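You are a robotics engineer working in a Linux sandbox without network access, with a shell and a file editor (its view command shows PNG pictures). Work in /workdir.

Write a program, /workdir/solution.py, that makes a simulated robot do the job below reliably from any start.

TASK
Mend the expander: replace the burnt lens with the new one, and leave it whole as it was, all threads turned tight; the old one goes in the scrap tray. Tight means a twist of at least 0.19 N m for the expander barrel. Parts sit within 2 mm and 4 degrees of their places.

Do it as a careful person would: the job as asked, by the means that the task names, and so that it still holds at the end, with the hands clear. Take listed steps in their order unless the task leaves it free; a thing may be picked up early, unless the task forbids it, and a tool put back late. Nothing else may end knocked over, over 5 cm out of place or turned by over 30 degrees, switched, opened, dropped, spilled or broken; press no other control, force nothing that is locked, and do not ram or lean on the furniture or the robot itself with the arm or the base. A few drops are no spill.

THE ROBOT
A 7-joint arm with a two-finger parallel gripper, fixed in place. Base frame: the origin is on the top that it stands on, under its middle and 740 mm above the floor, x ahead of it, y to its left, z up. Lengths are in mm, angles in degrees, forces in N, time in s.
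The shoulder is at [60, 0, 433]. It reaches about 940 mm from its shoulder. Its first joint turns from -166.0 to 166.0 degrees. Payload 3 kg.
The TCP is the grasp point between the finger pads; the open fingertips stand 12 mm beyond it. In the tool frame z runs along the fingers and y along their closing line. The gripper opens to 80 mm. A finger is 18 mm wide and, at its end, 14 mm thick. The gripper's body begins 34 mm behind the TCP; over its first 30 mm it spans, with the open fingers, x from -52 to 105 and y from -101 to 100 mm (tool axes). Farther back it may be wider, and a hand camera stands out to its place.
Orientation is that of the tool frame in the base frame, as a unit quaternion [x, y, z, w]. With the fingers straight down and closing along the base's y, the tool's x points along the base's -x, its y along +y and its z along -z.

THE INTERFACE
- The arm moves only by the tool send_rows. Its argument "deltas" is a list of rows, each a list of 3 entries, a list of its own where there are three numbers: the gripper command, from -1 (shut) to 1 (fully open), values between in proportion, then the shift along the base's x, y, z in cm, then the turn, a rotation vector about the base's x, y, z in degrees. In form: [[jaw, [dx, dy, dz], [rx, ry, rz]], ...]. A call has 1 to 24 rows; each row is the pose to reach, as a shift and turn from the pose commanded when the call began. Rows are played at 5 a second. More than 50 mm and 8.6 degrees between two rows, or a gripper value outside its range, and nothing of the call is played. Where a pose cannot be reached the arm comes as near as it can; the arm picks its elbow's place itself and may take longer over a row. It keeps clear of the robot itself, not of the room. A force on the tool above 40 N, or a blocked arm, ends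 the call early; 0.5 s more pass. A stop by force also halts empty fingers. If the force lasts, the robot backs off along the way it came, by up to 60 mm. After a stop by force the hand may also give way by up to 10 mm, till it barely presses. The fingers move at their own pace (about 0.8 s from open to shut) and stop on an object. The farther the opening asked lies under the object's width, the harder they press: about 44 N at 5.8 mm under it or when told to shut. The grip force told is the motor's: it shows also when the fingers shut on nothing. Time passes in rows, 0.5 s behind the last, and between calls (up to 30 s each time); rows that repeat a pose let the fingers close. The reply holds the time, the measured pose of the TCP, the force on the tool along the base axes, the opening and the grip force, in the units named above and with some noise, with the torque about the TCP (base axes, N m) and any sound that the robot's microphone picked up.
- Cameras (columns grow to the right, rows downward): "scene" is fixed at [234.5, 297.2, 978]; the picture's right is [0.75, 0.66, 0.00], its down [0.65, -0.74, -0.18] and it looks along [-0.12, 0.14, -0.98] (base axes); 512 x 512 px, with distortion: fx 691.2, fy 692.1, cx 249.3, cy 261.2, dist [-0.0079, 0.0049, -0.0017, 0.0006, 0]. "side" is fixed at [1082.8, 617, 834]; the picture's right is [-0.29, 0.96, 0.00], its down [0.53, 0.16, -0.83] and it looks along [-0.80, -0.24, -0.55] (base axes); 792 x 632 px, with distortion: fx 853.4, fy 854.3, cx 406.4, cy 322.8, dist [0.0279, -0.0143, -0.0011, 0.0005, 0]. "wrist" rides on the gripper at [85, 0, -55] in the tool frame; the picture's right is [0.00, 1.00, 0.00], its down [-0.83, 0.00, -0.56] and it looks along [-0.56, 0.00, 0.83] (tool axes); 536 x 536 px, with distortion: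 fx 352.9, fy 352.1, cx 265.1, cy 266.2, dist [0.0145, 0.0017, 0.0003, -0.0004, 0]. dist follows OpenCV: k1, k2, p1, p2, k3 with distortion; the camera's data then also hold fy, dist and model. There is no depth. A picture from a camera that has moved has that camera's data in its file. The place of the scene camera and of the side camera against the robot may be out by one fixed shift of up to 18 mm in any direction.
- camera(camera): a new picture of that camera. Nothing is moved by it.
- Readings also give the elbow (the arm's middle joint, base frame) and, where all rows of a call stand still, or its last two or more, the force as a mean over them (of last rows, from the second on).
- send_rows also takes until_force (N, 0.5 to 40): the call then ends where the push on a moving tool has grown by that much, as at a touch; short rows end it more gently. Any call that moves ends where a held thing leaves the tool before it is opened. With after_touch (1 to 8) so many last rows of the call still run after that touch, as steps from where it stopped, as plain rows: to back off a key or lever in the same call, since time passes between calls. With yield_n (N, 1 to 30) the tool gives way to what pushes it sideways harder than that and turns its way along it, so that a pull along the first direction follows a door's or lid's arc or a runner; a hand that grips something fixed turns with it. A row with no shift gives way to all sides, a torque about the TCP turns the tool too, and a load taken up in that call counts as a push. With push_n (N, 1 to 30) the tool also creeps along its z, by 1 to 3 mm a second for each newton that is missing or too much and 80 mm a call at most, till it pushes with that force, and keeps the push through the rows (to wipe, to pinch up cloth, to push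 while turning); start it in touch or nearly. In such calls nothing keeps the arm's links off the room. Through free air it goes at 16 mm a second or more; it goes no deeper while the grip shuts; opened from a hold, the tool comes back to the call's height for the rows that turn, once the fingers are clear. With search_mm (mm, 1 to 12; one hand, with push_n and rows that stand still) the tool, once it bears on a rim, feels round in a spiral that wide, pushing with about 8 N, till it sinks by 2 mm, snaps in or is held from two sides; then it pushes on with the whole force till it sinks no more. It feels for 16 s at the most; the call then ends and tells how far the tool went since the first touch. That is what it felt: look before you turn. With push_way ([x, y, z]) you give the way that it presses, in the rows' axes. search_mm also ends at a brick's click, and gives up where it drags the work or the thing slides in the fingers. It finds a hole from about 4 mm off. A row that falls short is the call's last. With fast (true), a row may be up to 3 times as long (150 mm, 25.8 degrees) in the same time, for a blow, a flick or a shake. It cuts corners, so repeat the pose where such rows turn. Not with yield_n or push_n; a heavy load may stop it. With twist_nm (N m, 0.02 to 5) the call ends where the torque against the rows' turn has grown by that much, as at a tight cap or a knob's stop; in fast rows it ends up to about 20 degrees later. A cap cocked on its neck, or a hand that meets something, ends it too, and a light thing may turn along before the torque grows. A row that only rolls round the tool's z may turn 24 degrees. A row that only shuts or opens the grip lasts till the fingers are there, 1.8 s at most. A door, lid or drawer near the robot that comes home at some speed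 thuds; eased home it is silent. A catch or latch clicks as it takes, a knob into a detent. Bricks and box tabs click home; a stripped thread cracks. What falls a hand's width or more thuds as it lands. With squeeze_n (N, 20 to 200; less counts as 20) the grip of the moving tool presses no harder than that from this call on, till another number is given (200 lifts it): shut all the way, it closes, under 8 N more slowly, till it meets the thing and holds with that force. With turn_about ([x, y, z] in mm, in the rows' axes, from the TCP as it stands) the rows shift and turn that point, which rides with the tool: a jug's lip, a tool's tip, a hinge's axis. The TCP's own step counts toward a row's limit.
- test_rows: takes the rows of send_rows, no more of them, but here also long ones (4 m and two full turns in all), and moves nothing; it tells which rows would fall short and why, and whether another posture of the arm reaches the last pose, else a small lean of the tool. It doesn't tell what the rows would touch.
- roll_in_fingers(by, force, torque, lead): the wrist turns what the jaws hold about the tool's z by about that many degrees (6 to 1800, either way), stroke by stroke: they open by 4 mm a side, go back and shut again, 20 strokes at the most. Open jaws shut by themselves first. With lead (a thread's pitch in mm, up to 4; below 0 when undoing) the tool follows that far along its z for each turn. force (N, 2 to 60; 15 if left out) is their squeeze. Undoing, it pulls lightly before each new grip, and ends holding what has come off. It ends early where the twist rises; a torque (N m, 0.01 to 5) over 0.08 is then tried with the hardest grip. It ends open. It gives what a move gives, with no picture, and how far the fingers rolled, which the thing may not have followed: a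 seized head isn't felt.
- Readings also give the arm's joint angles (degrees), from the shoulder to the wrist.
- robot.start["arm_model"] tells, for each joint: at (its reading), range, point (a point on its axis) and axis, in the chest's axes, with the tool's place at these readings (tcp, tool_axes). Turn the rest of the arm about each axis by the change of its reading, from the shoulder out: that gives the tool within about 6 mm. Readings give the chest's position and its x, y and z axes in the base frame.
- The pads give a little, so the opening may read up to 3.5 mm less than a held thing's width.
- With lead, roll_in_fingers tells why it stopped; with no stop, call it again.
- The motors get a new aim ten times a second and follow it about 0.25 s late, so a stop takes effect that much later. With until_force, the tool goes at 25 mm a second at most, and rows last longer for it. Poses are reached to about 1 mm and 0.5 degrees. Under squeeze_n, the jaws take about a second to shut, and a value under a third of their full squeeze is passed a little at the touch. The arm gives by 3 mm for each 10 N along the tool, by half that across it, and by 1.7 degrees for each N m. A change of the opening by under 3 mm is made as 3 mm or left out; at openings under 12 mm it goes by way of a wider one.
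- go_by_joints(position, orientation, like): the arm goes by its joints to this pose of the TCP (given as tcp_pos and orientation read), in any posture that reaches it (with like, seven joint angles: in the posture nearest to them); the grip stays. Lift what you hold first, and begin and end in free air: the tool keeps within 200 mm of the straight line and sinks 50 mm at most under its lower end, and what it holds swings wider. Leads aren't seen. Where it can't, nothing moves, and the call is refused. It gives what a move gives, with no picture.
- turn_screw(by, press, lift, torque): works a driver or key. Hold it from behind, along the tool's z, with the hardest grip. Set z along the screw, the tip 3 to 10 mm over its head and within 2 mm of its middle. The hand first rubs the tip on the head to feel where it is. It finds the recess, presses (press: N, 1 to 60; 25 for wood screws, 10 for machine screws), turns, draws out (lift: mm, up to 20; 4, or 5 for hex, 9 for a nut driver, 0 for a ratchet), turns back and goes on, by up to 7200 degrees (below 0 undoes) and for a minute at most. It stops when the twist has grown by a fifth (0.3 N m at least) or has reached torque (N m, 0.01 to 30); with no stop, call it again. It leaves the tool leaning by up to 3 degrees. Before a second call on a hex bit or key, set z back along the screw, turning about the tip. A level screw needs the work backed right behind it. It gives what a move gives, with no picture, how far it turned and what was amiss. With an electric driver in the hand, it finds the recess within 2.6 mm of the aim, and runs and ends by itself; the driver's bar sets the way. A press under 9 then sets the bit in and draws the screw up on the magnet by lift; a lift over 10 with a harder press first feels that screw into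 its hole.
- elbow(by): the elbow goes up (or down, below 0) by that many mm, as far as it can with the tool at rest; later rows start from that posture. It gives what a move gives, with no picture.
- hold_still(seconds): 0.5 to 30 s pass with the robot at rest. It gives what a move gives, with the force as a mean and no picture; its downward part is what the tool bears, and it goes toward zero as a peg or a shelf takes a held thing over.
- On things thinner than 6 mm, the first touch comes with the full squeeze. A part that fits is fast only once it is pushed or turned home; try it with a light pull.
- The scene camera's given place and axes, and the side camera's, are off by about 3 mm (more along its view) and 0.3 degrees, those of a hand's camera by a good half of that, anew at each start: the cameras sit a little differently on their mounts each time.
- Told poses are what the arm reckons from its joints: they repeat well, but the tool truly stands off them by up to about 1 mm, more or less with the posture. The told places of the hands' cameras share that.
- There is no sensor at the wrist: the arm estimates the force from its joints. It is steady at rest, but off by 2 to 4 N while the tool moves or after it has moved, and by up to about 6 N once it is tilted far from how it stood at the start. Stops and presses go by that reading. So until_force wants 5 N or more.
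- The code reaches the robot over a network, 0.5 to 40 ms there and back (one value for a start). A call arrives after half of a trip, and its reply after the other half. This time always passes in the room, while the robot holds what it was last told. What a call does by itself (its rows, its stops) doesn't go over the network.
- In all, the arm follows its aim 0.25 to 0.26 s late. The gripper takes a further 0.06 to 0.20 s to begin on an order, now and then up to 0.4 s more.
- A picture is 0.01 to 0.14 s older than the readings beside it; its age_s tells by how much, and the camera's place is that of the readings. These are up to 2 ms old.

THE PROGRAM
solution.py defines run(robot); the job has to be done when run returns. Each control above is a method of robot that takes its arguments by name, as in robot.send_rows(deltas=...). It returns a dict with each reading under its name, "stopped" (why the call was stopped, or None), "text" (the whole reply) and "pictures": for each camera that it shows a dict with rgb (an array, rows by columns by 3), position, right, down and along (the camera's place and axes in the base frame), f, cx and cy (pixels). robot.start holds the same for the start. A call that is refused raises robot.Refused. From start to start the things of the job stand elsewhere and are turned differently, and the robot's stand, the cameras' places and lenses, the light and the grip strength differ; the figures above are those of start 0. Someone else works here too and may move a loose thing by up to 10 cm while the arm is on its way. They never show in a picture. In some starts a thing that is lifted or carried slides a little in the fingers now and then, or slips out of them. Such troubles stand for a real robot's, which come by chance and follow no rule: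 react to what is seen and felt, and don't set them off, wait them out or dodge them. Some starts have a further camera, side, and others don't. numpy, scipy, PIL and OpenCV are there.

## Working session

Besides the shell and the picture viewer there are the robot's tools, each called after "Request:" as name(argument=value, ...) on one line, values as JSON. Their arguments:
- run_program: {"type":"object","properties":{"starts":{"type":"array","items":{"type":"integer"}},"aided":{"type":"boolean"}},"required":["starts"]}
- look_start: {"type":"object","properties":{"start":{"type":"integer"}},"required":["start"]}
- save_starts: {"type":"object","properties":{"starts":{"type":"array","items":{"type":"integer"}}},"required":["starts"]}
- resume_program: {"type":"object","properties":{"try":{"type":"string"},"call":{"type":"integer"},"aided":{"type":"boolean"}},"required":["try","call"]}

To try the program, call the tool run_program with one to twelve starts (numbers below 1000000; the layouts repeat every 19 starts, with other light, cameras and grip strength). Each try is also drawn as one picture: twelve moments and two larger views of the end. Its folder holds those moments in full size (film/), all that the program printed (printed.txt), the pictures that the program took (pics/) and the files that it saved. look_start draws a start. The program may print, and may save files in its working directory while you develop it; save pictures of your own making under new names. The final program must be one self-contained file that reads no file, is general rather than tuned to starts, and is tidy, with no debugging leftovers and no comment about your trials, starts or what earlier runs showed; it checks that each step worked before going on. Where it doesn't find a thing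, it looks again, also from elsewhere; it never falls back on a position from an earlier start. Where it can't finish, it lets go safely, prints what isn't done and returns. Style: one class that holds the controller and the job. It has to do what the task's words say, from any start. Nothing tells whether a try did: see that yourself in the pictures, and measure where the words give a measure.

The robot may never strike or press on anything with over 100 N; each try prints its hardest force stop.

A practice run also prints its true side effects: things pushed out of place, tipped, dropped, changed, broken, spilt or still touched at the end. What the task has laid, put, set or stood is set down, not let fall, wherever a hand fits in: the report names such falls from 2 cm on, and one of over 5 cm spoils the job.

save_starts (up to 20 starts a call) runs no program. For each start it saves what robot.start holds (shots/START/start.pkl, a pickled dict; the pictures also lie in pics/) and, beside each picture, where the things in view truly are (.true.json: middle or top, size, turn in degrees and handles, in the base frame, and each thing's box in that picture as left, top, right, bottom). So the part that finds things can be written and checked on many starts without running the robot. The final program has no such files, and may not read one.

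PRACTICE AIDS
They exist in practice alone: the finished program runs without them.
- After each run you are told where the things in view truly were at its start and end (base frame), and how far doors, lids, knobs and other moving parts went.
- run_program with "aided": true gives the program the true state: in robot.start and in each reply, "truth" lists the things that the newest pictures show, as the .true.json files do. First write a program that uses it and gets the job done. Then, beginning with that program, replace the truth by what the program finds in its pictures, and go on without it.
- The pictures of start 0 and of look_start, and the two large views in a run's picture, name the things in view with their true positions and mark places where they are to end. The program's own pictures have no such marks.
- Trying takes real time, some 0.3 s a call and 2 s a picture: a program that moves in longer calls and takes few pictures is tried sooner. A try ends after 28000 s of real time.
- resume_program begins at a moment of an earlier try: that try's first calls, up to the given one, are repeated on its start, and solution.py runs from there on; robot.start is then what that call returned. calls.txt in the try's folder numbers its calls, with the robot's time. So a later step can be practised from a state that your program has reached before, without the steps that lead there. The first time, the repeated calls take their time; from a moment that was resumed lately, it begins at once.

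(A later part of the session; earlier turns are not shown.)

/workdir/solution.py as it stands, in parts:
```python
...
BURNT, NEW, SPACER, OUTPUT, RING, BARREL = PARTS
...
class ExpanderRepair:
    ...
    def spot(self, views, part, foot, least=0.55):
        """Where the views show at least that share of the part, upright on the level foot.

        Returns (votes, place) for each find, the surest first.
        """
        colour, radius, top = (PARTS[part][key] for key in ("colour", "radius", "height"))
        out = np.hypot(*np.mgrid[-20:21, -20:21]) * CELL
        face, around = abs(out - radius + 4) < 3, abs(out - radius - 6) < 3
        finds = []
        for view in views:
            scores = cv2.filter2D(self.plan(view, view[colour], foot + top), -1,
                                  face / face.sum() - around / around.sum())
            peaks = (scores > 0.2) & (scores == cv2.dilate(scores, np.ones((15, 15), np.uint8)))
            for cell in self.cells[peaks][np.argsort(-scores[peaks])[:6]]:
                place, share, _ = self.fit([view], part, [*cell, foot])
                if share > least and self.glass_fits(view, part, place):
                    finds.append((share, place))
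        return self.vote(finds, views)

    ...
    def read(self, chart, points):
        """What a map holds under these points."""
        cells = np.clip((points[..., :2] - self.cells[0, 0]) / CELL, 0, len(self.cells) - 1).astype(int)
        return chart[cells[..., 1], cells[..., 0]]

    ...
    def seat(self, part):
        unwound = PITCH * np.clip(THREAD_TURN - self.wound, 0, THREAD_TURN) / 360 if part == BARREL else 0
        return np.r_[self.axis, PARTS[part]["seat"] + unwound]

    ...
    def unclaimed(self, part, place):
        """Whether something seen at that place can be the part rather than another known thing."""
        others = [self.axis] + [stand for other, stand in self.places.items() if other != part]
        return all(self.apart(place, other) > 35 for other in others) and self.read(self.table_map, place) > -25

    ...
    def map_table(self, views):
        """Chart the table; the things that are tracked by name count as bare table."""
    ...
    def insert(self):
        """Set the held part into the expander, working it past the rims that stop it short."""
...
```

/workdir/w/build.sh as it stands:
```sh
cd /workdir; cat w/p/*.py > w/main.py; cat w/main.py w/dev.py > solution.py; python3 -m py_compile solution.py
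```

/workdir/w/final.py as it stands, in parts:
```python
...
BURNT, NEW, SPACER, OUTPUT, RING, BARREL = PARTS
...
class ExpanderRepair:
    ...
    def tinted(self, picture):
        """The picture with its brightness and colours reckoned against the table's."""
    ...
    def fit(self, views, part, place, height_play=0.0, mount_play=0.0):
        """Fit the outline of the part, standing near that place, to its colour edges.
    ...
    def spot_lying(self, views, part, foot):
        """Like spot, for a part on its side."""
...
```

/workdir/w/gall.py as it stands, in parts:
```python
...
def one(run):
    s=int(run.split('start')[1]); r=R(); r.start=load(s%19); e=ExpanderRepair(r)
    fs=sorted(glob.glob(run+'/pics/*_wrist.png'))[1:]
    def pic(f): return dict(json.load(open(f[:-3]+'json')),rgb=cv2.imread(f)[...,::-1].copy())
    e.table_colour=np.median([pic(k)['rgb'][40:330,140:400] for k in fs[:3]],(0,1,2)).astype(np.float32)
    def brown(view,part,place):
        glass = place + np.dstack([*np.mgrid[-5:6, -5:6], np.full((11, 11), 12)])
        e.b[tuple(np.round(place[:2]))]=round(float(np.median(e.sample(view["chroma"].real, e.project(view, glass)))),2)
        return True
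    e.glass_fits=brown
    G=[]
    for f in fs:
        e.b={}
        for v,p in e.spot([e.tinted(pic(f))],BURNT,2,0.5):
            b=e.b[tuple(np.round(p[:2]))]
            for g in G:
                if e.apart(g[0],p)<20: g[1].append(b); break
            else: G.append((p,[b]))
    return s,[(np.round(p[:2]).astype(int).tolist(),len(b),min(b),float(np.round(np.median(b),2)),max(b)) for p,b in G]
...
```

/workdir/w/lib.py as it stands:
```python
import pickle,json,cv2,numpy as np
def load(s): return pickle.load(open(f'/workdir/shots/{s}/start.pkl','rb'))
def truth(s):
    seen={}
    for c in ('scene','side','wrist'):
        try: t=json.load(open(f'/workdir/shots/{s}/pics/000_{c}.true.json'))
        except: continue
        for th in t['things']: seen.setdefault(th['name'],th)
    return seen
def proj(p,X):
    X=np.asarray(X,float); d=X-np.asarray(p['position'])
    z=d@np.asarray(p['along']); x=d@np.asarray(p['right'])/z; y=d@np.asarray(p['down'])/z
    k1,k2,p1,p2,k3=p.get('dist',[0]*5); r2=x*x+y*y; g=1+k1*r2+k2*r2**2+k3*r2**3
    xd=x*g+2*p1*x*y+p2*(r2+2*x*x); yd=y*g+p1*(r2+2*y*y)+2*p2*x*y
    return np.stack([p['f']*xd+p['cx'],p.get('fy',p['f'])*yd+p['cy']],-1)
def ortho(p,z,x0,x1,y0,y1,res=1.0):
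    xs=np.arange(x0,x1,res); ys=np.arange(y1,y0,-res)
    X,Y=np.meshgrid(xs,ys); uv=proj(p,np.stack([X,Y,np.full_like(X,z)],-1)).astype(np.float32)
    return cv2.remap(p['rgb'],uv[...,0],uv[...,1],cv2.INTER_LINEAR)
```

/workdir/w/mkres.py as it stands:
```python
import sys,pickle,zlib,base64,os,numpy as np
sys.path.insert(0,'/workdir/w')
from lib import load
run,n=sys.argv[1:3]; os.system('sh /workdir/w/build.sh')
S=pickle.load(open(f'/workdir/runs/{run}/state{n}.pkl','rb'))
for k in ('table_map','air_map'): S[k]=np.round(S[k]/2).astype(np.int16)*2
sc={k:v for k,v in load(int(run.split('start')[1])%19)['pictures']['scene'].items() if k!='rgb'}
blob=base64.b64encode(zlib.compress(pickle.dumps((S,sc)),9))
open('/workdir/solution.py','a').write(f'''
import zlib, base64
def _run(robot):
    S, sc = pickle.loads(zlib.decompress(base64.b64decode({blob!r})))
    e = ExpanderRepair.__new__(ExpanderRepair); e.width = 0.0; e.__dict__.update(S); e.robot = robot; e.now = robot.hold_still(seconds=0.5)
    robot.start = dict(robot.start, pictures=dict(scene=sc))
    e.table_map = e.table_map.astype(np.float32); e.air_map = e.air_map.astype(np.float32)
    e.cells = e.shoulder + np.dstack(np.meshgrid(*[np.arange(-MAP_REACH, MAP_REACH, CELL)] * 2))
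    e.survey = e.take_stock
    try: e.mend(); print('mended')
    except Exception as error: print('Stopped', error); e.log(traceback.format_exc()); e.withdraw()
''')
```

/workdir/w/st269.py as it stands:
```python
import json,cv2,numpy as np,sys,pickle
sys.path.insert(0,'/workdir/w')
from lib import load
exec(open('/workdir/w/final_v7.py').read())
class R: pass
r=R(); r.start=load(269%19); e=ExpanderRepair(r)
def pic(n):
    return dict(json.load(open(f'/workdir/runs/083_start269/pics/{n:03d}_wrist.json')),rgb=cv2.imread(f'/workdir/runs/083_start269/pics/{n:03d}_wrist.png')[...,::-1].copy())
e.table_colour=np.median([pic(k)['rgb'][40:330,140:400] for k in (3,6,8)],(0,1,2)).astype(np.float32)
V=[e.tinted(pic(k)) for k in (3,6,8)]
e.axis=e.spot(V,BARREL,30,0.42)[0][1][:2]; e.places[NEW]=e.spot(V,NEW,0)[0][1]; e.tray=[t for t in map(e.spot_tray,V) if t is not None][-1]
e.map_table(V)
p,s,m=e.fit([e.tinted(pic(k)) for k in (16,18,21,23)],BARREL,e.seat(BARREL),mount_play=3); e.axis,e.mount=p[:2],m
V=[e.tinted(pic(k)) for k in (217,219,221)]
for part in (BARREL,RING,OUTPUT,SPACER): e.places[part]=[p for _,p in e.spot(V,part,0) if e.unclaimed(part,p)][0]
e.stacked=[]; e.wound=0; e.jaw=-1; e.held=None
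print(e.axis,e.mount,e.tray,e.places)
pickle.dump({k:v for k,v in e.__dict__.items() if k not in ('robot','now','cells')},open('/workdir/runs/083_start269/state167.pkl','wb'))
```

Request:
resume_program(try="083_start269", call=167)

```text
start 269: the program ran to its end; ended at 263 s after 1 calls; force stops 0; side effects: exp burnt was dropped, not set down; picture: runs/085_start269/film.png
truly, at the start (base frame, mm): new lens middle [297.0, -6.0, 9.0], turned 123.0 degrees; output lens middle [280.0, 147.0, 83.0], turned 0.0 degrees; pressure ring middle [280.0, 147.0, 95.0], turned 0.0 degrees; expander barrel middle [280.0, 147.0, 69.0], turned 0.0 degrees; exp scrap top [411.0, 175.0, 4.0], turned -78.0 degrees; expander leaflet middle [303.0, 429.0, 133.0], turned 12.0 degrees
truly, at the end (base frame, mm): new lens middle [297.0, -6.0, 9.0], turned 123.0 degrees; spacer tube middle [510.0, 209.0, 15.0], turned 144.0 degrees; output lens middle [510.0, -31.0, 9.0], turned -30.0 degrees; pressure ring middle [360.0, -42.0, 8.0], turned -15.0 degrees; expander barrel middle [430.0, 49.0, 39.0], turned -52.0 degrees; burnt lens middle [355.0, 126.0, 11.0], turned -148.0 degrees; exp scrap top [416.0, 175.0, 4.0], turned -75.0 degrees; scrap tray middle [416.0, 175.0, 13.0], turned -75.0 degrees; expander leaflet middle [303.0, 429.0, 133.0], turned 12.0 degrees; slotted post middle [635.0, 257.0, 55.0], turned -2.0 degrees
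Stopped: 'scene'.
Not done: the burnt lens is not in the scrap tray; the new lens is not fitted; the barrel has not been tightened.
```

```bash
cd /workdir/w && python3 - <<'E'
s=open('st269.py').read()
s=s.replace("for part in (BARREL,RING,OUTPUT,SPACER): e.places[part]=[p for _,p in e.spot(V,part,0) if e.unclaimed(part,p)][0]",
"""for part in (BARREL,RING,OUTPUT,SPACER): print(part,[(round(v,2),p.round(),e.read(e.table_map,p)) for v,p in e.spot(V,part,0)])
for part,p in ((BARREL,(430,49)),(RING,(360,-42)),(OUTPUT,(510,-31)),(SPACER,(510,209))): e.places[part]=np.r_[p,0.]""")
open('st269.py','w').write(s)
E
python3 st269.py && python3 mkres.py 083_start269 167 && wc ../solution.py
```

```text
barrel []
pressure ring [(np.float64(2.99), array([361., -40.,   0.]), np.float32(56.0)), (np.float64(2.98), array([362., -42.,   0.]), np.float32(56.0)), (np.float64(2.98), array([362., -39.,   0.]), np.float32(58.0))]
output lens [(np.float64(2.89), array([512., -30.,   0.]), np.float32(66.0)), (np.float64(2.89), array([513., -31.,   0.]), np.float32(66.0)), (np.float64(2.88), array([513., -29.,   0.]), np.float32(68.0))]
spacer []
[278.79380148 147.65332391] [-1.09077132  1.36140038 -2.79043795] [409.10876465 177.30944824  11.88865852] {'new lens': array([296.01861836,  -3.97229179,   0.        ]), 'barrel': array([430.,  49.,   0.]), 'pressure ring': array([360., -42.,   0.]), 'output lens': array([510., -31.,   0.]), 'spacer': array([510., 209.,   0.])}
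  1245   7606 218294 ../solution.py
```

```bash
cd /workdir/w && cat > t269.py <<'E'
exec(open('st269.py').read().split("for part in (BARREL")[0])
ims=[]
for k in (217,219,221,279,281,283):
    v=e.tinted(pic(k))
    for part,p in ((BARREL,(430,49,0)),(SPACER,(510,209,0))):
        q,s,_=e.fit([v],part,np.array(p,float))
        print(k,part,q.round(1),round(s,2),[(round(a,2),b.round()) for a,b in e.spot([v],part,0,0.3)])
    if k<222:
        ims.append(np.vstack([v['rgb'][...,::-1],np.dstack([v['black']*255]*3).astype(np.uint8),np.dstack([v['green']*255]*3).astype(np.uint8)]))
cv2.imwrite('a.png',np.hstack(ims))
E
python3 t269.py
```

```text
217 barrel [431.5  49.4   0. ] 0.92 [(np.float64(0.92), array([432.,  49.,   0.])), (np.float64(0.51), array([495., 171.,   0.])), (np.float64(0.42), array([726.,  70.,   0.]))]
217 spacer [513.8 210.4   0. ] 0.75 [(np.float64(0.75), array([514., 210.,   0.]))]
219 barrel [421.5  61.7   0. ] 0.29 [(np.float64(0.47), array([685.,   8.,   0.])), (np.float64(0.41), array([728.,  26.,   0.])), (np.float64(0.41), array([652., 315.,   0.])), (np.float64(0.36), array([679., 244.,   0.]))]
219 spacer [514.1 213.1   0. ] 0.46 [(np.float64(0.49), array([514., 213.,   0.]))]
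221 barrel [431.1  52.2   0. ] 0.81 [(np.float64(0.56), array([370., 572.,   0.])), (np.float64(0.49), array([371., 398.,   0.])), (np.float64(0.46), array([671., 274.,   0.])), (np.float64(0.43), array([490., 514.,   0.]))]
221 spacer [514.5 212.7   0. ] 0.47 [(np.float64(0.65), array([371., 626.,   0.])), (np.float64(0.49), array([515., 213.,   0.]))]
279 barrel [430.5  50.1   0. ] 0.93 [(np.float64(0.93), array([430.,  50.,   0.])), (np.float64(0.58), array([ 643., -236.,    0.])), (np.float64(0.53), array([494., 172.,   0.])), (np.float64(0.36), array([727.,  82.,   0.])), (np.float64(0.35), array([618.,  76.,   0.]))]
279 spacer [512.  211.8   0. ] 0.74 [(np.float64(0.74), array([512., 212.,   0.]))]
281 barrel [421.6  62.3   0. ] 0.32 [(np.float64(0.59), array([690.,  -2.,   0.])), (np.float64(0.46), array([605., 321.,   0.])), (np.float64(0.42), array([649., 325.,   0.])), (np.float64(0.32), array([678., 244.,   0.]))]
281 spacer [513.9 213.6   0. ] 0.46 [(np.float64(0.46), array([514., 214.,   0.]))]
283 barrel [430.2  50.3   0. ] 0.78 [(np.float64(0.57), array([370., 570.,   0.])), (np.float64(0.45), array([675., 267.,   0.])), (np.float64(0.44), array([485., 524.,   0.])), (np.float64(0.43), array([371., 396.,   0.]))]
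283 spacer [514.  210.6   0. ] 0.49 [(np.float64(0.68), array([371., 623.,   0.])), (np.float64(0.49), array([514., 211.,   0.])), (np.float64(0.33), array([438., 722.,   0.]))]
```

View /workdir/w/a.png

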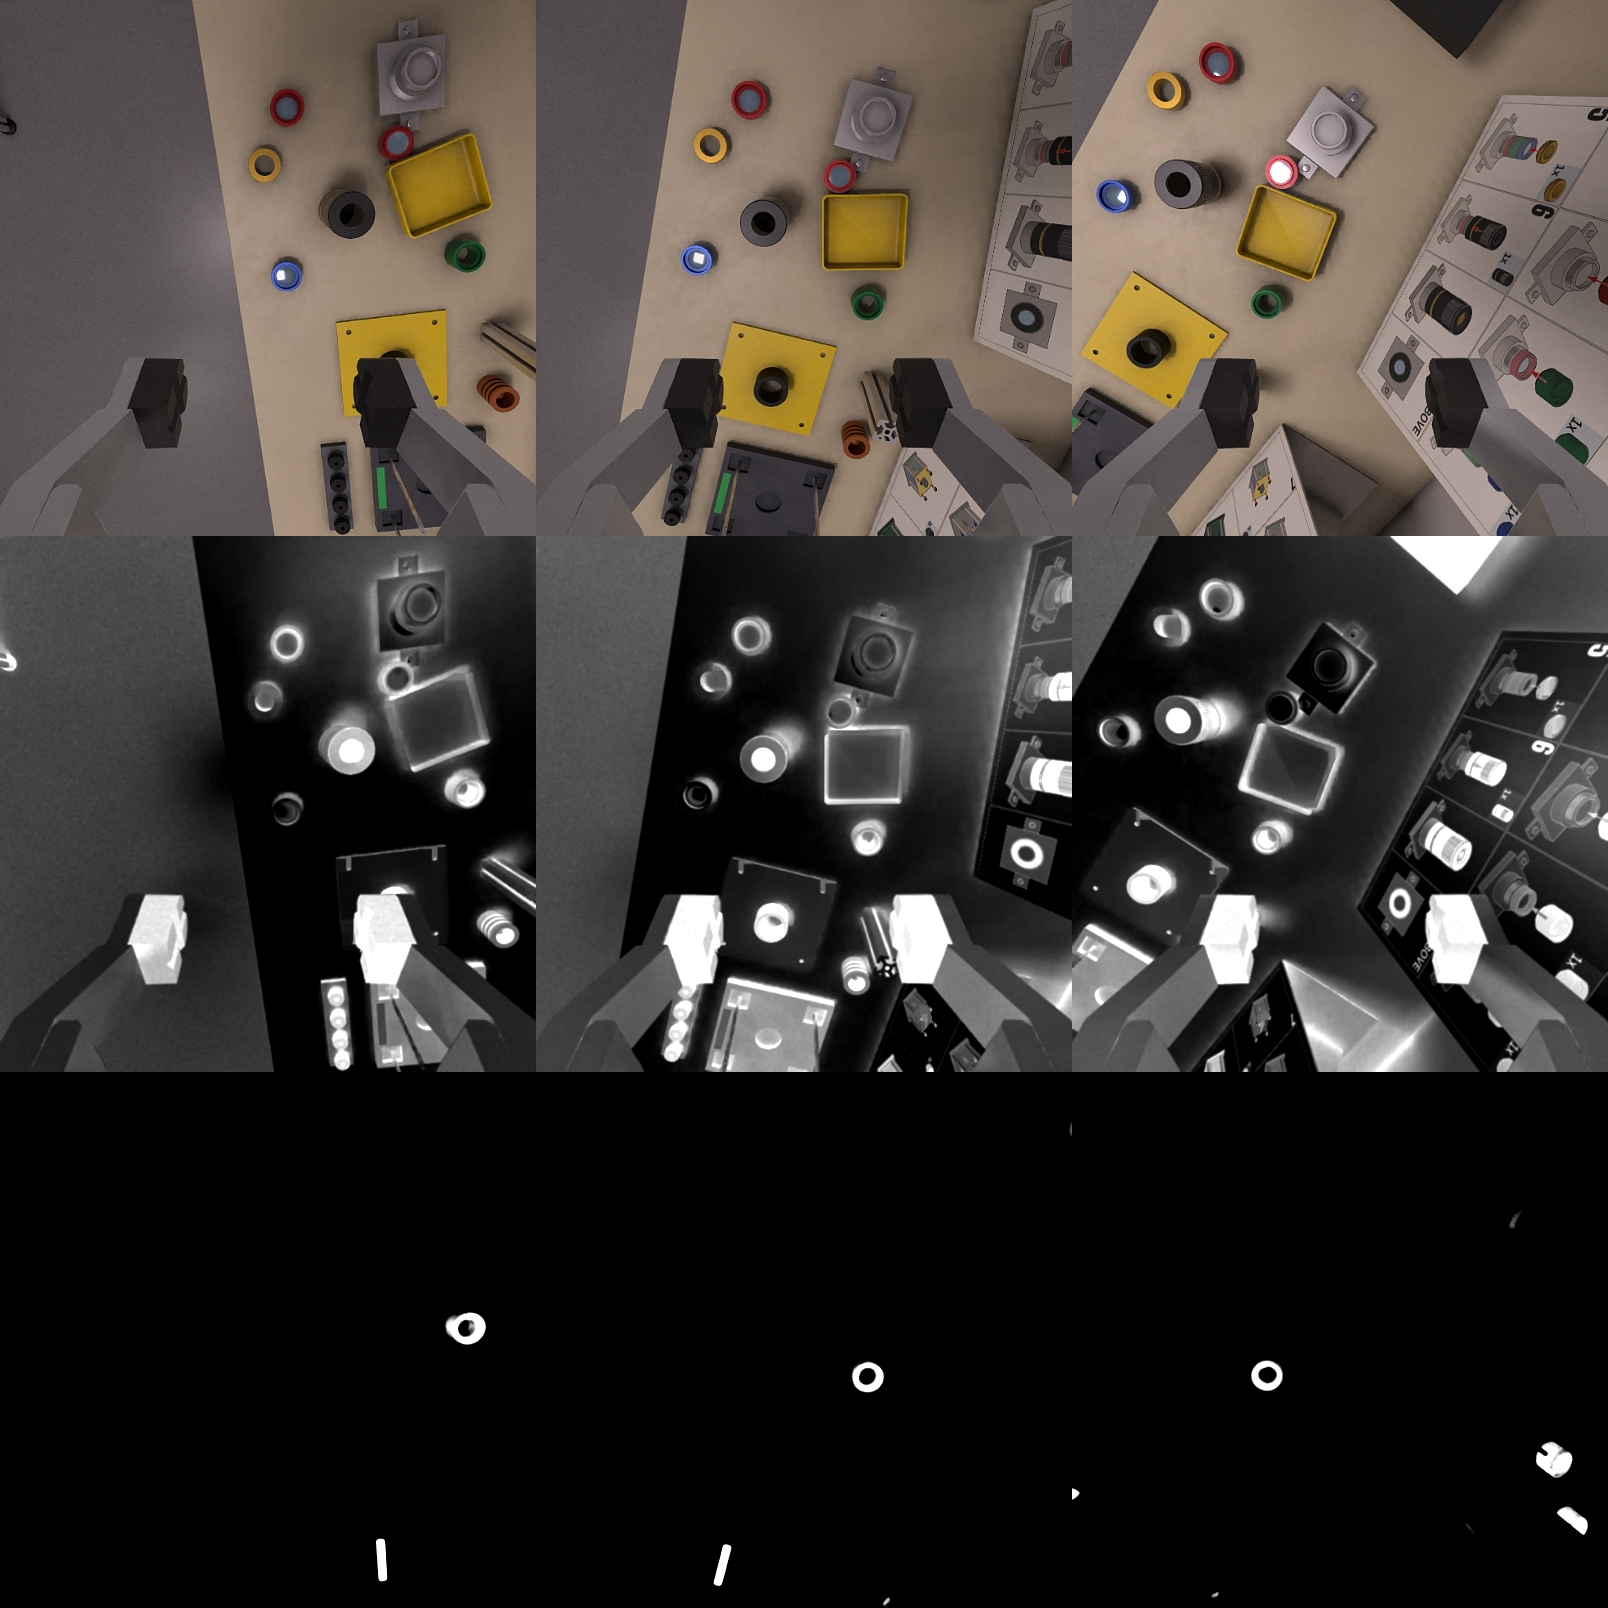

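```bash
cd /workdir/w && cat > t269.py <<'E'
exec(open('st269.py').read().split("for part in (BARREL")[0])
for ks in ((217,219,221),(279,281,283)):
    V=[e.tinted(pic(k)) for k in ks]
    for part in (BARREL,SPACER):
        e.places={k:np.r_[p,0.] for k,p in {NEW:(297,-4),BURNT:(355,128),BARREL:(430,49),RING:(360,-42),OUTPUT:(510,-31),SPACER:(510,209)}.items() if k!=part}
        print(ks,part,[(round(a,2),b.round()) for a,b in e.spot_lying(V,part,0)],[[(round(a,2),b.round()) for a,b in e.spot_lying([v],part,0)] for v in V])
E
python3 t269.py; grep -l "Taking stock" ../runs/0[78]*/printed.txt | wc -l
```

```text
(217, 219, 221) barrel [] [[], [], []]
(217, 219, 221) spacer [(np.float64(2.93), array([514., 213.,   0.])), (np.float64(2.92), array([514., 213.,   0.])), (np.float64(2.88), array([514., 209.,   0.]))] [[(np.float64(1.0), array([514., 209.,   0.]))], [(np.float64(1.0), array([514., 213.,   0.]))], [(np.float64(0.97), array([514., 213.,   0.]))]]
(279, 281, 283) barrel [] [[], [], []]
(279, 281, 283) spacer [(np.float64(2.98), array([514., 211.,   0.])), (np.float64(2.97), array([513., 210.,   0.])), (np.float64(2.96), array([512., 213.,   0.]))] [[(np.float64(1.0), array([513., 210.,   0.]))], [(np.float64(1.0), array([512., 213.,   0.]))], [(np.float64(1.0), array([514., 211.,   0.]))]]
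56
```

Request:
resume_program(try="083_start269", call=167)

```text
start 269: the program ran to its end; ended at 745 s after 285 calls; force stops 0; side effects: none; picture: runs/086_start269/film.png
truly, at the start (base frame, mm): new lens middle [297.0, -6.0, 9.0], turned 123.0 degrees; output lens middle [280.0, 147.0, 83.0], turned 0.0 degrees; pressure ring middle [280.0, 147.0, 95.0], turned 0.0 degrees; expander barrel middle [280.0, 147.0, 69.0], turned 0.0 degrees; exp scrap top [411.0, 175.0, 4.0], turned -78.0 degrees; expander leaflet middle [303.0, 429.0, 133.0], turned 12.0 degrees
truly, at the end (base frame, mm): new lens middle [280.0, 147.0, 46.0], turned 122.0 degrees; spacer tube middle [281.0, 147.0, 65.0], turned 124.0 degrees; output lens middle [280.0, 147.0, 83.0], turned -25.0 degrees; pressure ring middle [280.0, 147.0, 95.0], turned -15.0 degrees; expander barrel middle [280.0, 147.0, 69.0], turned -53.0 degrees; burnt lens middle [418.0, 176.0, 13.0], turned 179.0 degrees; exp scrap top [416.0, 175.0, 4.0], turned -75.0 degrees; expander leaflet middle [303.0, 429.0, 133.0], turned 12.0 degrees; scrap tray middle [416.0, 175.0, 13.0], turned -75.0 degrees; slotted post middle [635.0, 257.0, 55.0], turned -2.0 degrees
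  ! 114 send 142  ['heard: thud']
  ! 115 go_b 142 the held thing left the tool; the commanded p []
Taking stock: the output lens has slipped out of the fingers.
mended
```

```bash
cd /workdir && cp w/final_v7.py solution.py && cd w && cat > bar.py <<'E'
import os
os.environ['OMP_NUM_THREADS']=os.environ['OPENBLAS_NUM_THREADS']='1'
import json,cv2,numpy as np,sys,glob
from multiprocessing import Pool
sys.path.insert(0,'/workdir/w')
from lib import load
cv2.setNumThreads(1)
src=open('/workdir/w/final_v7.py').read()
exec(src); Old=ExpanderRepair
exec(src.replace("            for cell in self.cells[peaks]","            peaks &= self.table_map is None or self.table_map > -25\n            for cell in self.cells[peaks]")); New=ExpanderRepair
class R: pass
def one(run):
    s=int(run.split('start')[1]); r=R(); r.start=load(s%19); e=Old(r)
    fs=sorted(glob.glob(run+'/pics/*_wrist.png'),key=lambda f:int(os.path.basename(f).split('_')[0]))[1:]
    J=[json.load(open(f[:-3]+'json')) for f in fs]
    def pic(i): return dict(J[i],rgb=cv2.imread(fs[i])[...,::-1].copy())
    hi=[i for i in range(len(fs)) if J[i]['position'][2]>400]
    if hi[:3]!=[0,1,2]: return run,None
    g=[i for i in hi if i>12 and i+1 in hi and i+2 in hi and i-1 not in hi]
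    if not g: return run,None
    e.table_colour=np.median([pic(k)['rgb'][40:330,140:400] for k in (0,1,2)],(0,1,2)).astype(np.float32)
    V=[e.tinted(pic(k)) for k in (0,1,2)]
    try:
        e.axis=e.spot(V,BARREL,30,0.42)[0][1][:2]; e.places[NEW]=e.spot(V,NEW,0)[0][1]; e.tray=[t for t in map(e.spot_tray,V) if t is not None][-1]
    except IndexError: return run,None
    e.map_table(V)
    p,s,m=e.fit([e.tinted(pic(k)) for k in (3,4,5,6)],BARREL,e.seat(BARREL),mount_play=3); e.axis,e.mount=p[:2],m
    V=[e.tinted(pic(k)) for k in range(g[0],g[0]+3)]
    out=[]
    e.places={}
    for C in (Old,New):
        e.__class__=C
        out.append([(round(float(v),2),p[:2].round().astype(int).tolist()) for v,p in e.spot(V,BARREL,0) if e.unclaimed(BARREL,p)][:1])
    out.append([[(round(float(v),2),p[:2].round().astype(int).tolist()) for v,p in e.spot([w],BARREL,0,0.3) if e.unclaimed(BARREL,p)][:1] for w in V])
    return run,(g[0],out)
runs=[os.path.dirname(f) for f in sorted(glob.glob('/workdir/runs/0[78]*/printed.txt')) if 'Taking stock' in open(f).read()]
with Pool(4) as P:
    for run,o in P.imap(one,runs):
        if o: print(run[-12:],*o)
E
time python3 bar.py
```

```text
s/070_start3 44 [[(1.72, [403, 55])], [(1.72, [403, 55])], [[(0.89, [403, 55])], [(0.83, [403, 55])], [(0.39, [540, 494])]]]
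s/071_start4 16 [[(2.18, [-29, -268])], [(2.18, [-29, -268])], [[(0.69, [-29, -268])], [(0.86, [-29, -268])], [(0.82, [260, -617])]]]
072_start197 57 [[], [], [[(0.54, [569, 396])], [(0.62, [471, 18])], []]]
s/073_start0 29 [[(1.61, [219, 189])], [(1.61, [219, 189])], [[(0.81, [219, 190])], [(0.81, [219, 189])], []]]
/073_start13 33 [[(2.17, [524, -38])], [(2.17, [524, -38])], [[(0.92, [524, -38])], [(0.57, [524, -36])], [(0.68, [525, -38])]]]
/073_start14 13 [[], [], [[(0.39, [188, -669])], [(0.42, [-96, -636])], [(0.68, [151, -653])]]]
/073_start16 13 [[], [], [[(0.47, [159, -647])], [(0.4, [392, -601])], [(1.06, [252, -621])]]]
/073_start17 13 [[], [], [[(0.61, [24, -463])], [(0.41, [12, -460])], [(0.43, [45, -463])]]]
s/073_start2 33 [[], [], [[(1.0, [397, -3])], [(0.51, [585, 374])], [(0.51, [638, 287])]]]
s/073_start4 25 [[(2.24, [-30, -267])], [(2.24, [-30, -267])], [[(0.69, [-29, -267])], [(0.85, [-30, -267])], [(0.7, [-30, -267])]]]
s/073_start5 50 [[(1.82, [200, 549])], [(1.82, [200, 549])], [[(0.9, [490, 487])], [(0.92, [200, 549])], [(0.91, [201, 549])]]]
s/073_start7 13 [[], [], [[(1.0, [708, -28])], [(0.55, [525, -121])], [(0.39, [525, -121])]]]
s/073_start9 69 [[], [], [[(0.55, [182, 327])], [(0.52, [174, 330])], [(0.47, [163, 333])]]]
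074_start204 70 [[], [], [[(0.39, [188, -670])], [(0.51, [279, -593])], [(1.02, [207, -617])]]]
075_start213 39 [[(1.72, [-20, -229])], [(1.72, [-20, -229])], [[(0.87, [-20, -229])], [(0.85, [-21, -229])], [(0.58, [325, -580])]]]
075_start218 39 [[(2.32, [220, 187])], [(2.32, [220, 187])], [[(0.72, [219, 187])], [(0.8, [220, 187])], [(0.81, [221, 186])]]]
080_start227 17 [[(1.53, [379, 30])], [(1.53, [379, 30])], [[(0.8, [379, 30])], [(0.74, [379, 30])], [(0.45, [678, 263])]]]
082_start250 32 [[(1.58, [429, 52])], [(1.58, [429, 52])], [[(1.0, [700, -35])], [(0.64, [429, 51])], [(0.49, [545, 420])]]]
082_start252 24 [[], [], [[(0.77, [200, 369])], [(0.58, [236, 607])], [(0.34, [188, 367])]]]
083_start261 50 [[(2.69, [-32, -288])], [(2.69, [-32, -288])], [[(1.0, [-32, -288])], [(0.83, [-32, -288])], [(0.86, [-33, -287])]]]
083_start269 28 [[], [], [[(0.92, [432, 49])], [(0.56, [608, 314])], [(0.49, [640, 242])]]]
083_start270 44 [[(2.31, [-29, -288])], [(2.31, [-29, -288])], [[(0.68, [-29, -288])], [(0.84, [-29, -288])], [(0.79, [-30, -287])]]]
084_start269 20 [[], [], [[(0.89, [430, 50])], [(0.57, [685, 8])], [(0.54, [641, 242])]]]
084_start275 36 [[(1.63, [220, 187])], [(1.63, [220, 187])], [[(0.79, [220, 188])], [(0.83, [220, 187])], [(0.35, [183, 430])]]]
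084_start279 20 [[(2.46, [287, -82])], [(2.46, [287, -82])], [[(0.73, [287, -82])], [(0.85, [288, -81])], [(1.25, [288, -83])]]]
real	1m59.048s
user	2m46.371s
sys	0m57.094s
```

```bash
cd /workdir && md5sum solution.py runs/084_start282/solution.py
```

```text
3437e7f6f4823841c8ab3b28acf662a1  solution.py
3437e7f6f4823841c8ab3b28acf662a1  runs/084_start282/solution.py
```

Request:
run_program(starts=[283,284,285,286,287,288,289,290,291,292,293,294])

```text
start 283: the program ran to its end; ended at 571 s after 356 calls; force stops 0; side effects: none; picture: runs/087_start283/film.png
truly, at the start (base frame, mm): new lens middle [186.0, -254.0, 9.0], turned 31.0 degrees; output lens middle [97.0, -280.0, 83.0], turned -90.0 degrees; pressure ring middle [97.0, -280.0, 95.0], turned -90.0 degrees; expander barrel middle [97.0, -280.0, 69.0], turned -90.0 degrees; exp scrap top [101.0, -466.0, 4.0], turned -60.0 degrees; expander leaflet middle [355.0, -159.0, 133.0], turned -83.0 degrees
truly, at the end (base frame, mm): new lens middle [97.0, -280.0, 46.0], turned 38.0 degrees; output lens middle [97.0, -280.0, 83.0], turned 144.0 degrees; pressure ring middle [96.0, -280.0, 95.0], turned 177.0 degrees; expander barrel middle [97.0, -280.0, 69.0], turned -94.0 degrees; burnt lens middle [100.0, -468.0, 13.0], turned -144.0 degrees; exp scrap top [101.0, -466.0, 4.0], turned -60.0 degrees; scrap tray middle [101.0, -466.0, 13.0], turned -60.0 degrees; slotted post middle [207.0, -635.0, 55.0], turned -92.0 degrees
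The expander is mended.

start 284: the program ran to its end; ended at 620 s after 396 calls; force stops 0; side effects: none; picture: runs/087_start284/film.png
truly, at the start (base frame, mm): new lens middle [273.0, -64.0, 9.0], turned -81.0 degrees; output lens middle [280.0, 97.0, 83.0], turned 0.0 degrees; pressure ring middle [280.0, 97.0, 95.0], turned 0.0 degrees; expander barrel middle [280.0, 97.0, 69.0], turned 0.0 degrees; exp scrap top [478.0, 146.0, 4.0], turned -116.0 degrees; scrap tray middle [478.0, 146.0, 13.0], turned -116.0 degrees; slotted post middle [635.0, 207.0, 55.0], turned -2.0 degrees; expander leaflet middle [209.0, 384.0, 133.0], turned 12.0 degrees; guard roof middle [670.0, 62.0, 16.0], turned 0.0 degrees; beam dump middle [725.0, 207.0, 18.0], turned 0.0 degrees
truly, at the end (base frame, mm): new lens middle [281.0, 97.0, 46.0], turned -66.0 degrees; output lens middle [280.0, 97.0, 83.0], turned 0.0 degrees; pressure ring middle [280.0, 97.0, 95.0], turned -93.0 degrees; expander barrel middle [280.0, 97.0, 69.0], turned 15.0 degrees; burnt lens middle [478.0, 146.0, 13.0], turned -3.0 degrees; exp scrap top [478.0, 146.0, 4.0], turned -116.0 degrees; scrap tray middle [478.0, 146.0, 13.0], turned -116.0 degrees; slotted post middle [635.0, 207.0, 55.0], turned -2.0 degrees; expander leaflet middle [209.0, 384.0, 133.0], turned 12.0 degrees
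Taking stock: the burnt lens has slipped out of the fingers.
The expander is mended.

start 285: the program ran to its end; ended at 572 s after 365 calls; force stops 0; side effects: none; picture: runs/087_start285/film.png
truly, at the start (base frame, mm): new lens middle [234.0, 335.0, 9.0], turned 35.0 degrees; output lens middle [94.0, 302.0, 83.0], turned 45.0 degrees; pressure ring middle [94.0, 302.0, 95.0], turned 45.0 degrees; expander barrel middle [94.0, 302.0, 69.0], turned 45.0 degrees; exp scrap top [122.0, 473.0, 4.0], turned 52.0 degrees; slotted post middle [267.0, 631.0, 55.0], turned 43.0 degrees; scrap tray middle [122.0, 473.0, 13.0], turned 52.0 degrees; guard roof middle [395.0, 553.0, 16.0], turned 45.0 degrees; beam dump middle [331.0, 694.0, 18.0], turned 45.0 degrees; expander leaflet middle [-66.0, 604.0, 133.0], turned 42.0 degrees
truly, at the end (base frame, mm): new lens middle [94.0, 302.0, 46.0], turned 161.0 degrees; output lens middle [94.0, 302.0, 83.0], turned 127.0 degrees; pressure ring middle [94.0, 302.0, 95.0], turned 55.0 degrees; expander barrel middle [94.0, 302.0, 69.0], turned 26.0 degrees; burnt lens middle [123.0, 472.0, 13.0], turned -30.0 degrees; exp scrap top [122.0, 473.0, 4.0], turned 52.0 degrees; scrap tray middle [122.0, 473.0, 13.0], turned 52.0 degrees; expander leaflet middle [-66.0, 604.0, 133.0], turned 42.0 degrees
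The expander is mended.

start 286: the program ran to its end; ended at 567 s after 365 calls; force stops 0; side effects: none; picture: runs/087_start286/film.png
truly, at the start (base frame, mm): new lens middle [30.0, -475.0, 9.0], turned 64.0 degrees; output lens middle [97.0, -280.0, 83.0], turned -90.0 degrees; pressure ring middle [97.0, -280.0, 95.0], turned -90.0 degrees; expander barrel middle [97.0, -280.0, 69.0], turned -90.0 degrees; exp scrap top [163.0, -451.0, 4.0], turned -103.0 degrees; expander leaflet middle [396.0, -194.0, 133.0], turned -93.0 degrees; scrap tray middle [163.0, -451.0, 13.0], turned -103.0 degrees; slotted post middle [207.0, -635.0, 55.0], turned -92.0 degrees
truly, at the end (base frame, mm): new lens middle [97.0, -280.0, 46.0], turned 65.0 degrees; output lens middle [97.0, -280.0, 83.0], turned -129.0 degrees; pressure ring middle [97.0, -280.0, 95.0], turned -93.0 degrees; expander barrel middle [97.0, -280.0, 69.0], turned -109.0 degrees; burnt lens middle [163.0, -451.0, 13.0], turned -174.0 degrees; exp scrap top [163.0, -451.0, 4.0], turned -103.0 degrees; scrap tray middle [163.0, -451.0, 13.0], turned -103.0 degrees; slotted post middle [207.0, -635.0, 55.0], turned -92.0 degrees
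The expander is mended.

start 287: the program ran to its end; ended at 580 s after 367 calls; force stops 0; side effects: none; picture: runs/087_start287/film.png
truly, at the start (base frame, mm): new lens middle [262.0, -25.0, 9.0], turned 94.0 degrees; output lens middle [280.0, 47.0, 83.0], turned 0.0 degrees; pressure ring middle [280.0, 47.0, 95.0], turned 0.0 degrees; expander barrel middle [280.0, 47.0, 69.0], turned 0.0 degrees; exp scrap top [495.0, 92.0, 4.0], turned -2.0 degrees; scrap tray middle [495.0, 92.0, 13.0], turned -2.0 degrees; guard roof middle [670.0, 12.0, 16.0], turned 0.0 degrees; slotted post middle [635.0, 157.0, 55.0], turned -2.0 degrees
truly, at the end (base frame, mm): new lens middle [281.0, 47.0, 46.0], turned 92.0 degrees; output lens middle [281.0, 47.0, 83.0], turned -36.0 degrees; pressure ring middle [280.0, 47.0, 95.0], turned -142.0 degrees; expander barrel middle [280.0, 47.0, 69.0], turned 9.0 degrees; burnt lens middle [495.0, 92.0, 13.0], turned -57.0 degrees; exp scrap top [495.0, 92.0, 4.0], turned -2.0 degrees; scrap tray middle [495.0, 92.0, 13.0], turned -2.0 degrees; slotted post middle [635.0, 157.0, 55.0], turned -2.0 degrees
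The expander is mended.

start 288: the program ran to its end; ended at 611 s after 391 calls; force stops 0; side effects: none; picture: runs/087_start288/film.png
truly, at the start (base frame, mm): new lens middle [297.0, -6.0, 9.0], turned 123.0 degrees; output lens middle [280.0, 147.0, 83.0], turned 0.0 degrees; pressure ring middle [280.0, 147.0, 95.0], turned 0.0 degrees; expander barrel middle [280.0, 147.0, 69.0], turned 0.0 degrees; exp scrap top [411.0, 175.0, 4.0], turned -78.0 degrees; slotted post middle [635.0, 257.0, 55.0], turned -2.0 degrees; scrap tray middle [411.0, 175.0, 13.0], turned -78.0 degrees; guard roof middle [670.0, 112.0, 16.0], turned 0.0 degrees; beam dump middle [725.0, 257.0, 18.0], turned 0.0 degrees; expander leaflet middle [303.0, 429.0, 133.0], turned 12.0 degrees; knurled nut middle [817.0, 12.0, 15.0], turned 0.0 degrees
truly, at the end (base frame, mm): new lens middle [280.0, 147.0, 46.0], turned 123.0 degrees; output lens middle [280.0, 147.0, 83.0], turned -30.0 degrees; pressure ring middle [280.0, 147.0, 95.0], turned -15.0 degrees; expander barrel middle [280.0, 147.0, 69.0], turned -49.0 degrees; burnt lens middle [411.0, 174.0, 13.0], turned -69.0 degrees; exp scrap top [411.0, 175.0, 4.0], turned -78.0 degrees; expander leaflet middle [303.0, 429.0, 133.0], turned 12.0 degrees; scrap tray middle [411.0, 175.0, 13.0], turned -78.0 degrees; slotted post middle [635.0, 257.0, 55.0], turned -2.0 degrees
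Taking stock: the spacer has slipped out of the fingers.
The expander is mended.

start 289: the program ran to its end; ended at 590 s after 357 calls; force stops 0; side effects: none; picture: runs/087_start289/film.png
truly, at the start (base frame, mm): new lens middle [180.0, -280.0, 9.0], turned 153.0 degrees; output lens middle [97.0, -280.0, 83.0], turned -90.0 degrees; pressure ring middle [97.0, -280.0, 95.0], turned -90.0 degrees; expander barrel middle [97.0, -280.0, 69.0], turned -90.0 degrees; exp scrap top [174.0, -489.0, 4.0], turned -88.0 degrees; expander leaflet middle [364.0, -250.0, 133.0], turned -95.0 degrees
truly, at the end (base frame, mm): new lens middle [97.0, -280.0, 46.0], turned -180.0 degrees; output lens middle [98.0, -280.0, 83.0], turned -118.0 degrees; pressure ring middle [98.0, -279.0, 95.0], turned -90.0 degrees; expander barrel middle [97.0, -280.0, 69.0], turned -95.0 degrees; burnt lens middle [174.0, -490.0, 13.0], turned -171.0 degrees; exp scrap top [174.0, -489.0, 4.0], turned -88.0 degrees; scrap tray middle [174.0, -489.0, 13.0], turned -88.0 degrees; expander leaflet middle [364.0, -250.0, 133.0], turned -95.0 degrees; slotted post middle [207.0, -635.0, 55.0], turned -92.0 degrees
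The expander is mended.

start 290: the program ran to its end; ended at 649 s after 419 calls; force stops 0; side effects: none; picture: runs/087_start290/film.png
truly, at the start (base frame, mm): new lens middle [64.0, 331.0, 9.0], turned -2.0 degrees; output lens middle [129.0, 267.0, 83.0], turned 45.0 degrees; pressure ring middle [129.0, 267.0, 95.0], turned 45.0 degrees; expander barrel middle [129.0, 267.0, 69.0], turned 45.0 degrees; exp scrap top [282.0, 204.0, 4.0], turned -112.0 degrees; scrap tray middle [282.0, 204.0, 13.0], turned -112.0 degrees
truly, at the end (base frame, mm): new lens middle [130.0, 267.0, 46.0], turned 111.0 degrees; output lens middle [130.0, 267.0, 83.0], turned -168.0 degrees; pressure ring middle [130.0, 267.0, 95.0], turned 12.0 degrees; expander barrel middle [129.0, 267.0, 69.0], turned 33.0 degrees; burnt lens middle [280.0, 206.0, 13.0], turned 66.0 degrees; exp scrap top [282.0, 204.0, 4.0], turned -112.0 degrees; expander leaflet middle [-78.0, 444.0, 133.0], turned 54.0 degrees; slotted post middle [303.0, 595.0, 55.0], turned 43.0 degrees; scrap tray middle [282.0, 204.0, 13.0], turned -112.0 degrees
The expander is mended.

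start 291: the program ran to its end; ended at 616 s after 366 calls; force stops 0; side effects: none; picture: runs/087_start291/film.png
truly, at the start (base frame, mm): new lens middle [4.0, -293.0, 9.0], turned 114.0 degrees; output lens middle [97.0, -280.0, 83.0], turned -90.0 degrees; pressure ring middle [97.0, -280.0, 95.0], turned -90.0 degrees; expander barrel middle [97.0, -280.0, 69.0], turned -90.0 degrees; exp scrap top [118.0, -437.0, 4.0], turned 117.0 degrees; scrap tray middle [118.0, -437.0, 13.0], turned 117.0 degrees; slotted post middle [207.0, -635.0, 55.0], turned -92.0 degrees; guard roof middle [62.0, -670.0, 16.0], turned -90.0 degrees
truly, at the end (base frame, mm): new lens middle [98.0, -280.0, 46.0], turned 113.0 degrees; output lens middle [98.0, -280.0, 83.0], turned -179.0 degrees; pressure ring middle [97.0, -281.0, 95.0], turned -77.0 degrees; expander barrel middle [97.0, -280.0, 69.0], turned -134.0 degrees; burnt lens middle [117.0, -438.0, 13.0], turned -123.0 degrees; exp scrap top [118.0, -437.0, 4.0], turned 117.0 degrees; scrap tray middle [118.0, -437.0, 13.0], turned 117.0 degrees; expander leaflet middle [384.0, -355.0, 133.0], turned -93.0 degrees; slotted post middle [207.0, -635.0, 55.0], turned -92.0 degrees
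The expander is mended.

start 292: the program ran to its end; ended at 581 s after 361 calls; force stops 0; side effects: none; picture: runs/087_start292/film.png
truly, at the start (base frame, mm): new lens middle [347.0, -17.0, 9.0], turned 150.0 degrees; output lens middle [280.0, 97.0, 83.0], turned 0.0 degrees; pressure ring middle [280.0, 97.0, 95.0], turned 0.0 degrees; expander barrel middle [280.0, 97.0, 69.0], turned 0.0 degrees; exp scrap top [419.0, 124.0, 4.0], turned 118.0 degrees; slotted post middle [635.0, 207.0, 55.0], turned -2.0 degrees; scrap tray middle [419.0, 124.0, 13.0], turned 118.0 degrees; guard roof middle [670.0, 62.0, 16.0], turned 0.0 degrees; beam dump middle [725.0, 207.0, 18.0], turned 0.0 degrees; expander leaflet middle [304.0, 388.0, 133.0], turned 1.0 degrees
truly, at the end (base frame, mm): new lens middle [280.0, 97.0, 46.0], turned 152.0 degrees; output lens middle [281.0, 97.0, 83.0], turned -93.0 degrees; pressure ring middle [281.0, 97.0, 95.0], turned 0.0 degrees; expander barrel middle [280.0, 97.0, 69.0], turned -50.0 degrees; burnt lens middle [419.0, 124.0, 13.0], turned -42.0 degrees; exp scrap top [419.0, 124.0, 4.0], turned 118.0 degrees; scrap tray middle [419.0, 124.0, 13.0], turned 118.0 degrees; expander leaflet middle [304.0, 388.0, 133.0], turned 1.0 degrees; slotted post middle [635.0, 207.0, 55.0], turned -2.0 degrees
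The expander is mended.

start 293: the program ran to its end; ended at 588 s after 373 calls; force stops 0; side effects: none; picture: runs/087_start293/film.png
truly, at the start (base frame, mm): new lens middle [270.0, 280.0, 9.0], turned 39.0 degrees; output lens middle [94.0, 302.0, 83.0], turned 45.0 degrees; pressure ring middle [94.0, 302.0, 95.0], turned 45.0 degrees; expander barrel middle [94.0, 302.0, 69.0], turned 45.0 degrees; exp scrap top [240.0, 414.0, 4.0], turned 160.0 degrees; scrap tray middle [240.0, 414.0, 13.0], turned 160.0 degrees; guard roof middle [394.0, 553.0, 16.0], turned 45.0 degrees; slotted post middle [267.0, 631.0, 55.0], turned 43.0 degrees
truly, at the end (base frame, mm): new lens middle [94.0, 302.0, 46.0], turned 150.0 degrees; output lens middle [94.0, 302.0, 83.0], turned -90.0 degrees; pressure ring middle [93.0, 302.0, 95.0], turned 153.0 degrees; expander barrel middle [94.0, 302.0, 69.0], turned -48.0 degrees; burnt lens middle [241.0, 415.0, 13.0], turned -21.0 degrees; exp scrap top [240.0, 414.0, 4.0], turned 160.0 degrees; expander leaflet middle [-78.0, 431.0, 133.0], turned 55.0 degrees; scrap tray middle [240.0, 414.0, 13.0], turned 160.0 degrees
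The expander is mended.

start 294: the program ran to its end; ended at 613 s after 371 calls; force stops 1, the hardest at 40 N; side effects: none; picture: runs/087_start294/film.png
truly, at the start (base frame, mm): new lens middle [261.0, 327.0, 9.0], turned 105.0 degrees; output lens middle [94.0, 302.0, 83.0], turned 45.0 degrees; pressure ring middle [94.0, 302.0, 95.0], turned 45.0 degrees; expander barrel middle [94.0, 302.0, 69.0], turned 45.0 degrees; exp scrap top [178.0, 454.0, 4.0], turned 27.0 degrees; expander leaflet middle [-140.0, 460.0, 133.0], turned 42.0 degrees; scrap tray middle [178.0, 454.0, 13.0], turned 27.0 degrees; slotted post middle [267.0, 631.0, 55.0], turned 43.0 degrees
truly, at the end (base frame, mm): new lens middle [94.0, 302.0, 46.0], turned 85.0 degrees; output lens middle [95.0, 302.0, 83.0], turned 159.0 degrees; pressure ring middle [95.0, 303.0, 95.0], turned 1.0 degrees; expander barrel middle [94.0, 302.0, 69.0], turned 13.0 degrees; burnt lens middle [178.0, 456.0, 13.0], turned 33.0 degrees; exp scrap top [178.0, 454.0, 4.0], turned 27.0 degrees; expander leaflet middle [-140.0, 460.0, 133.0], turned 42.0 degrees; scrap tray middle [178.0, 454.0, 13.0], turned 27.0 degrees
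The expander is mended.
```

```bash
cd /workdir && md5sum solution.py runs/087_start294/solution.py && python3 - <<'E'
import cv2,numpy as np,glob
out=[]
for d in sorted(glob.glob('runs/087_start*')):
    im=cv2.resize(cv2.imread(sorted(glob.glob(d+'/pics/*_wrist.png'))[-1]),(330,330),interpolation=cv2.INTER_AREA)
    cv2.putText(im,d[-3:],(5,18),0,0.55,(0,255,0),2); out.append(im)
cv2.imwrite('w/a.png',np.vstack([np.hstack(out[i:i+4]) for i in range(0,12,4)]))
E
cat runs/084_start*/printed.txt runs/087_start*/printed.txt | sort | uniq -c
```

```text
3437e7f6f4823841c8ab3b28acf662a1  solution.py
3437e7f6f4823841c8ab3b28acf662a1  runs/087_start294/solution.py
      1 Taking stock: the burnt lens has slipped out of the fingers.
      2 Taking stock: the output lens has slipped out of the fingers.
      2 Taking stock: the spacer has slipped out of the fingers.
     24 The expander is mended.
```

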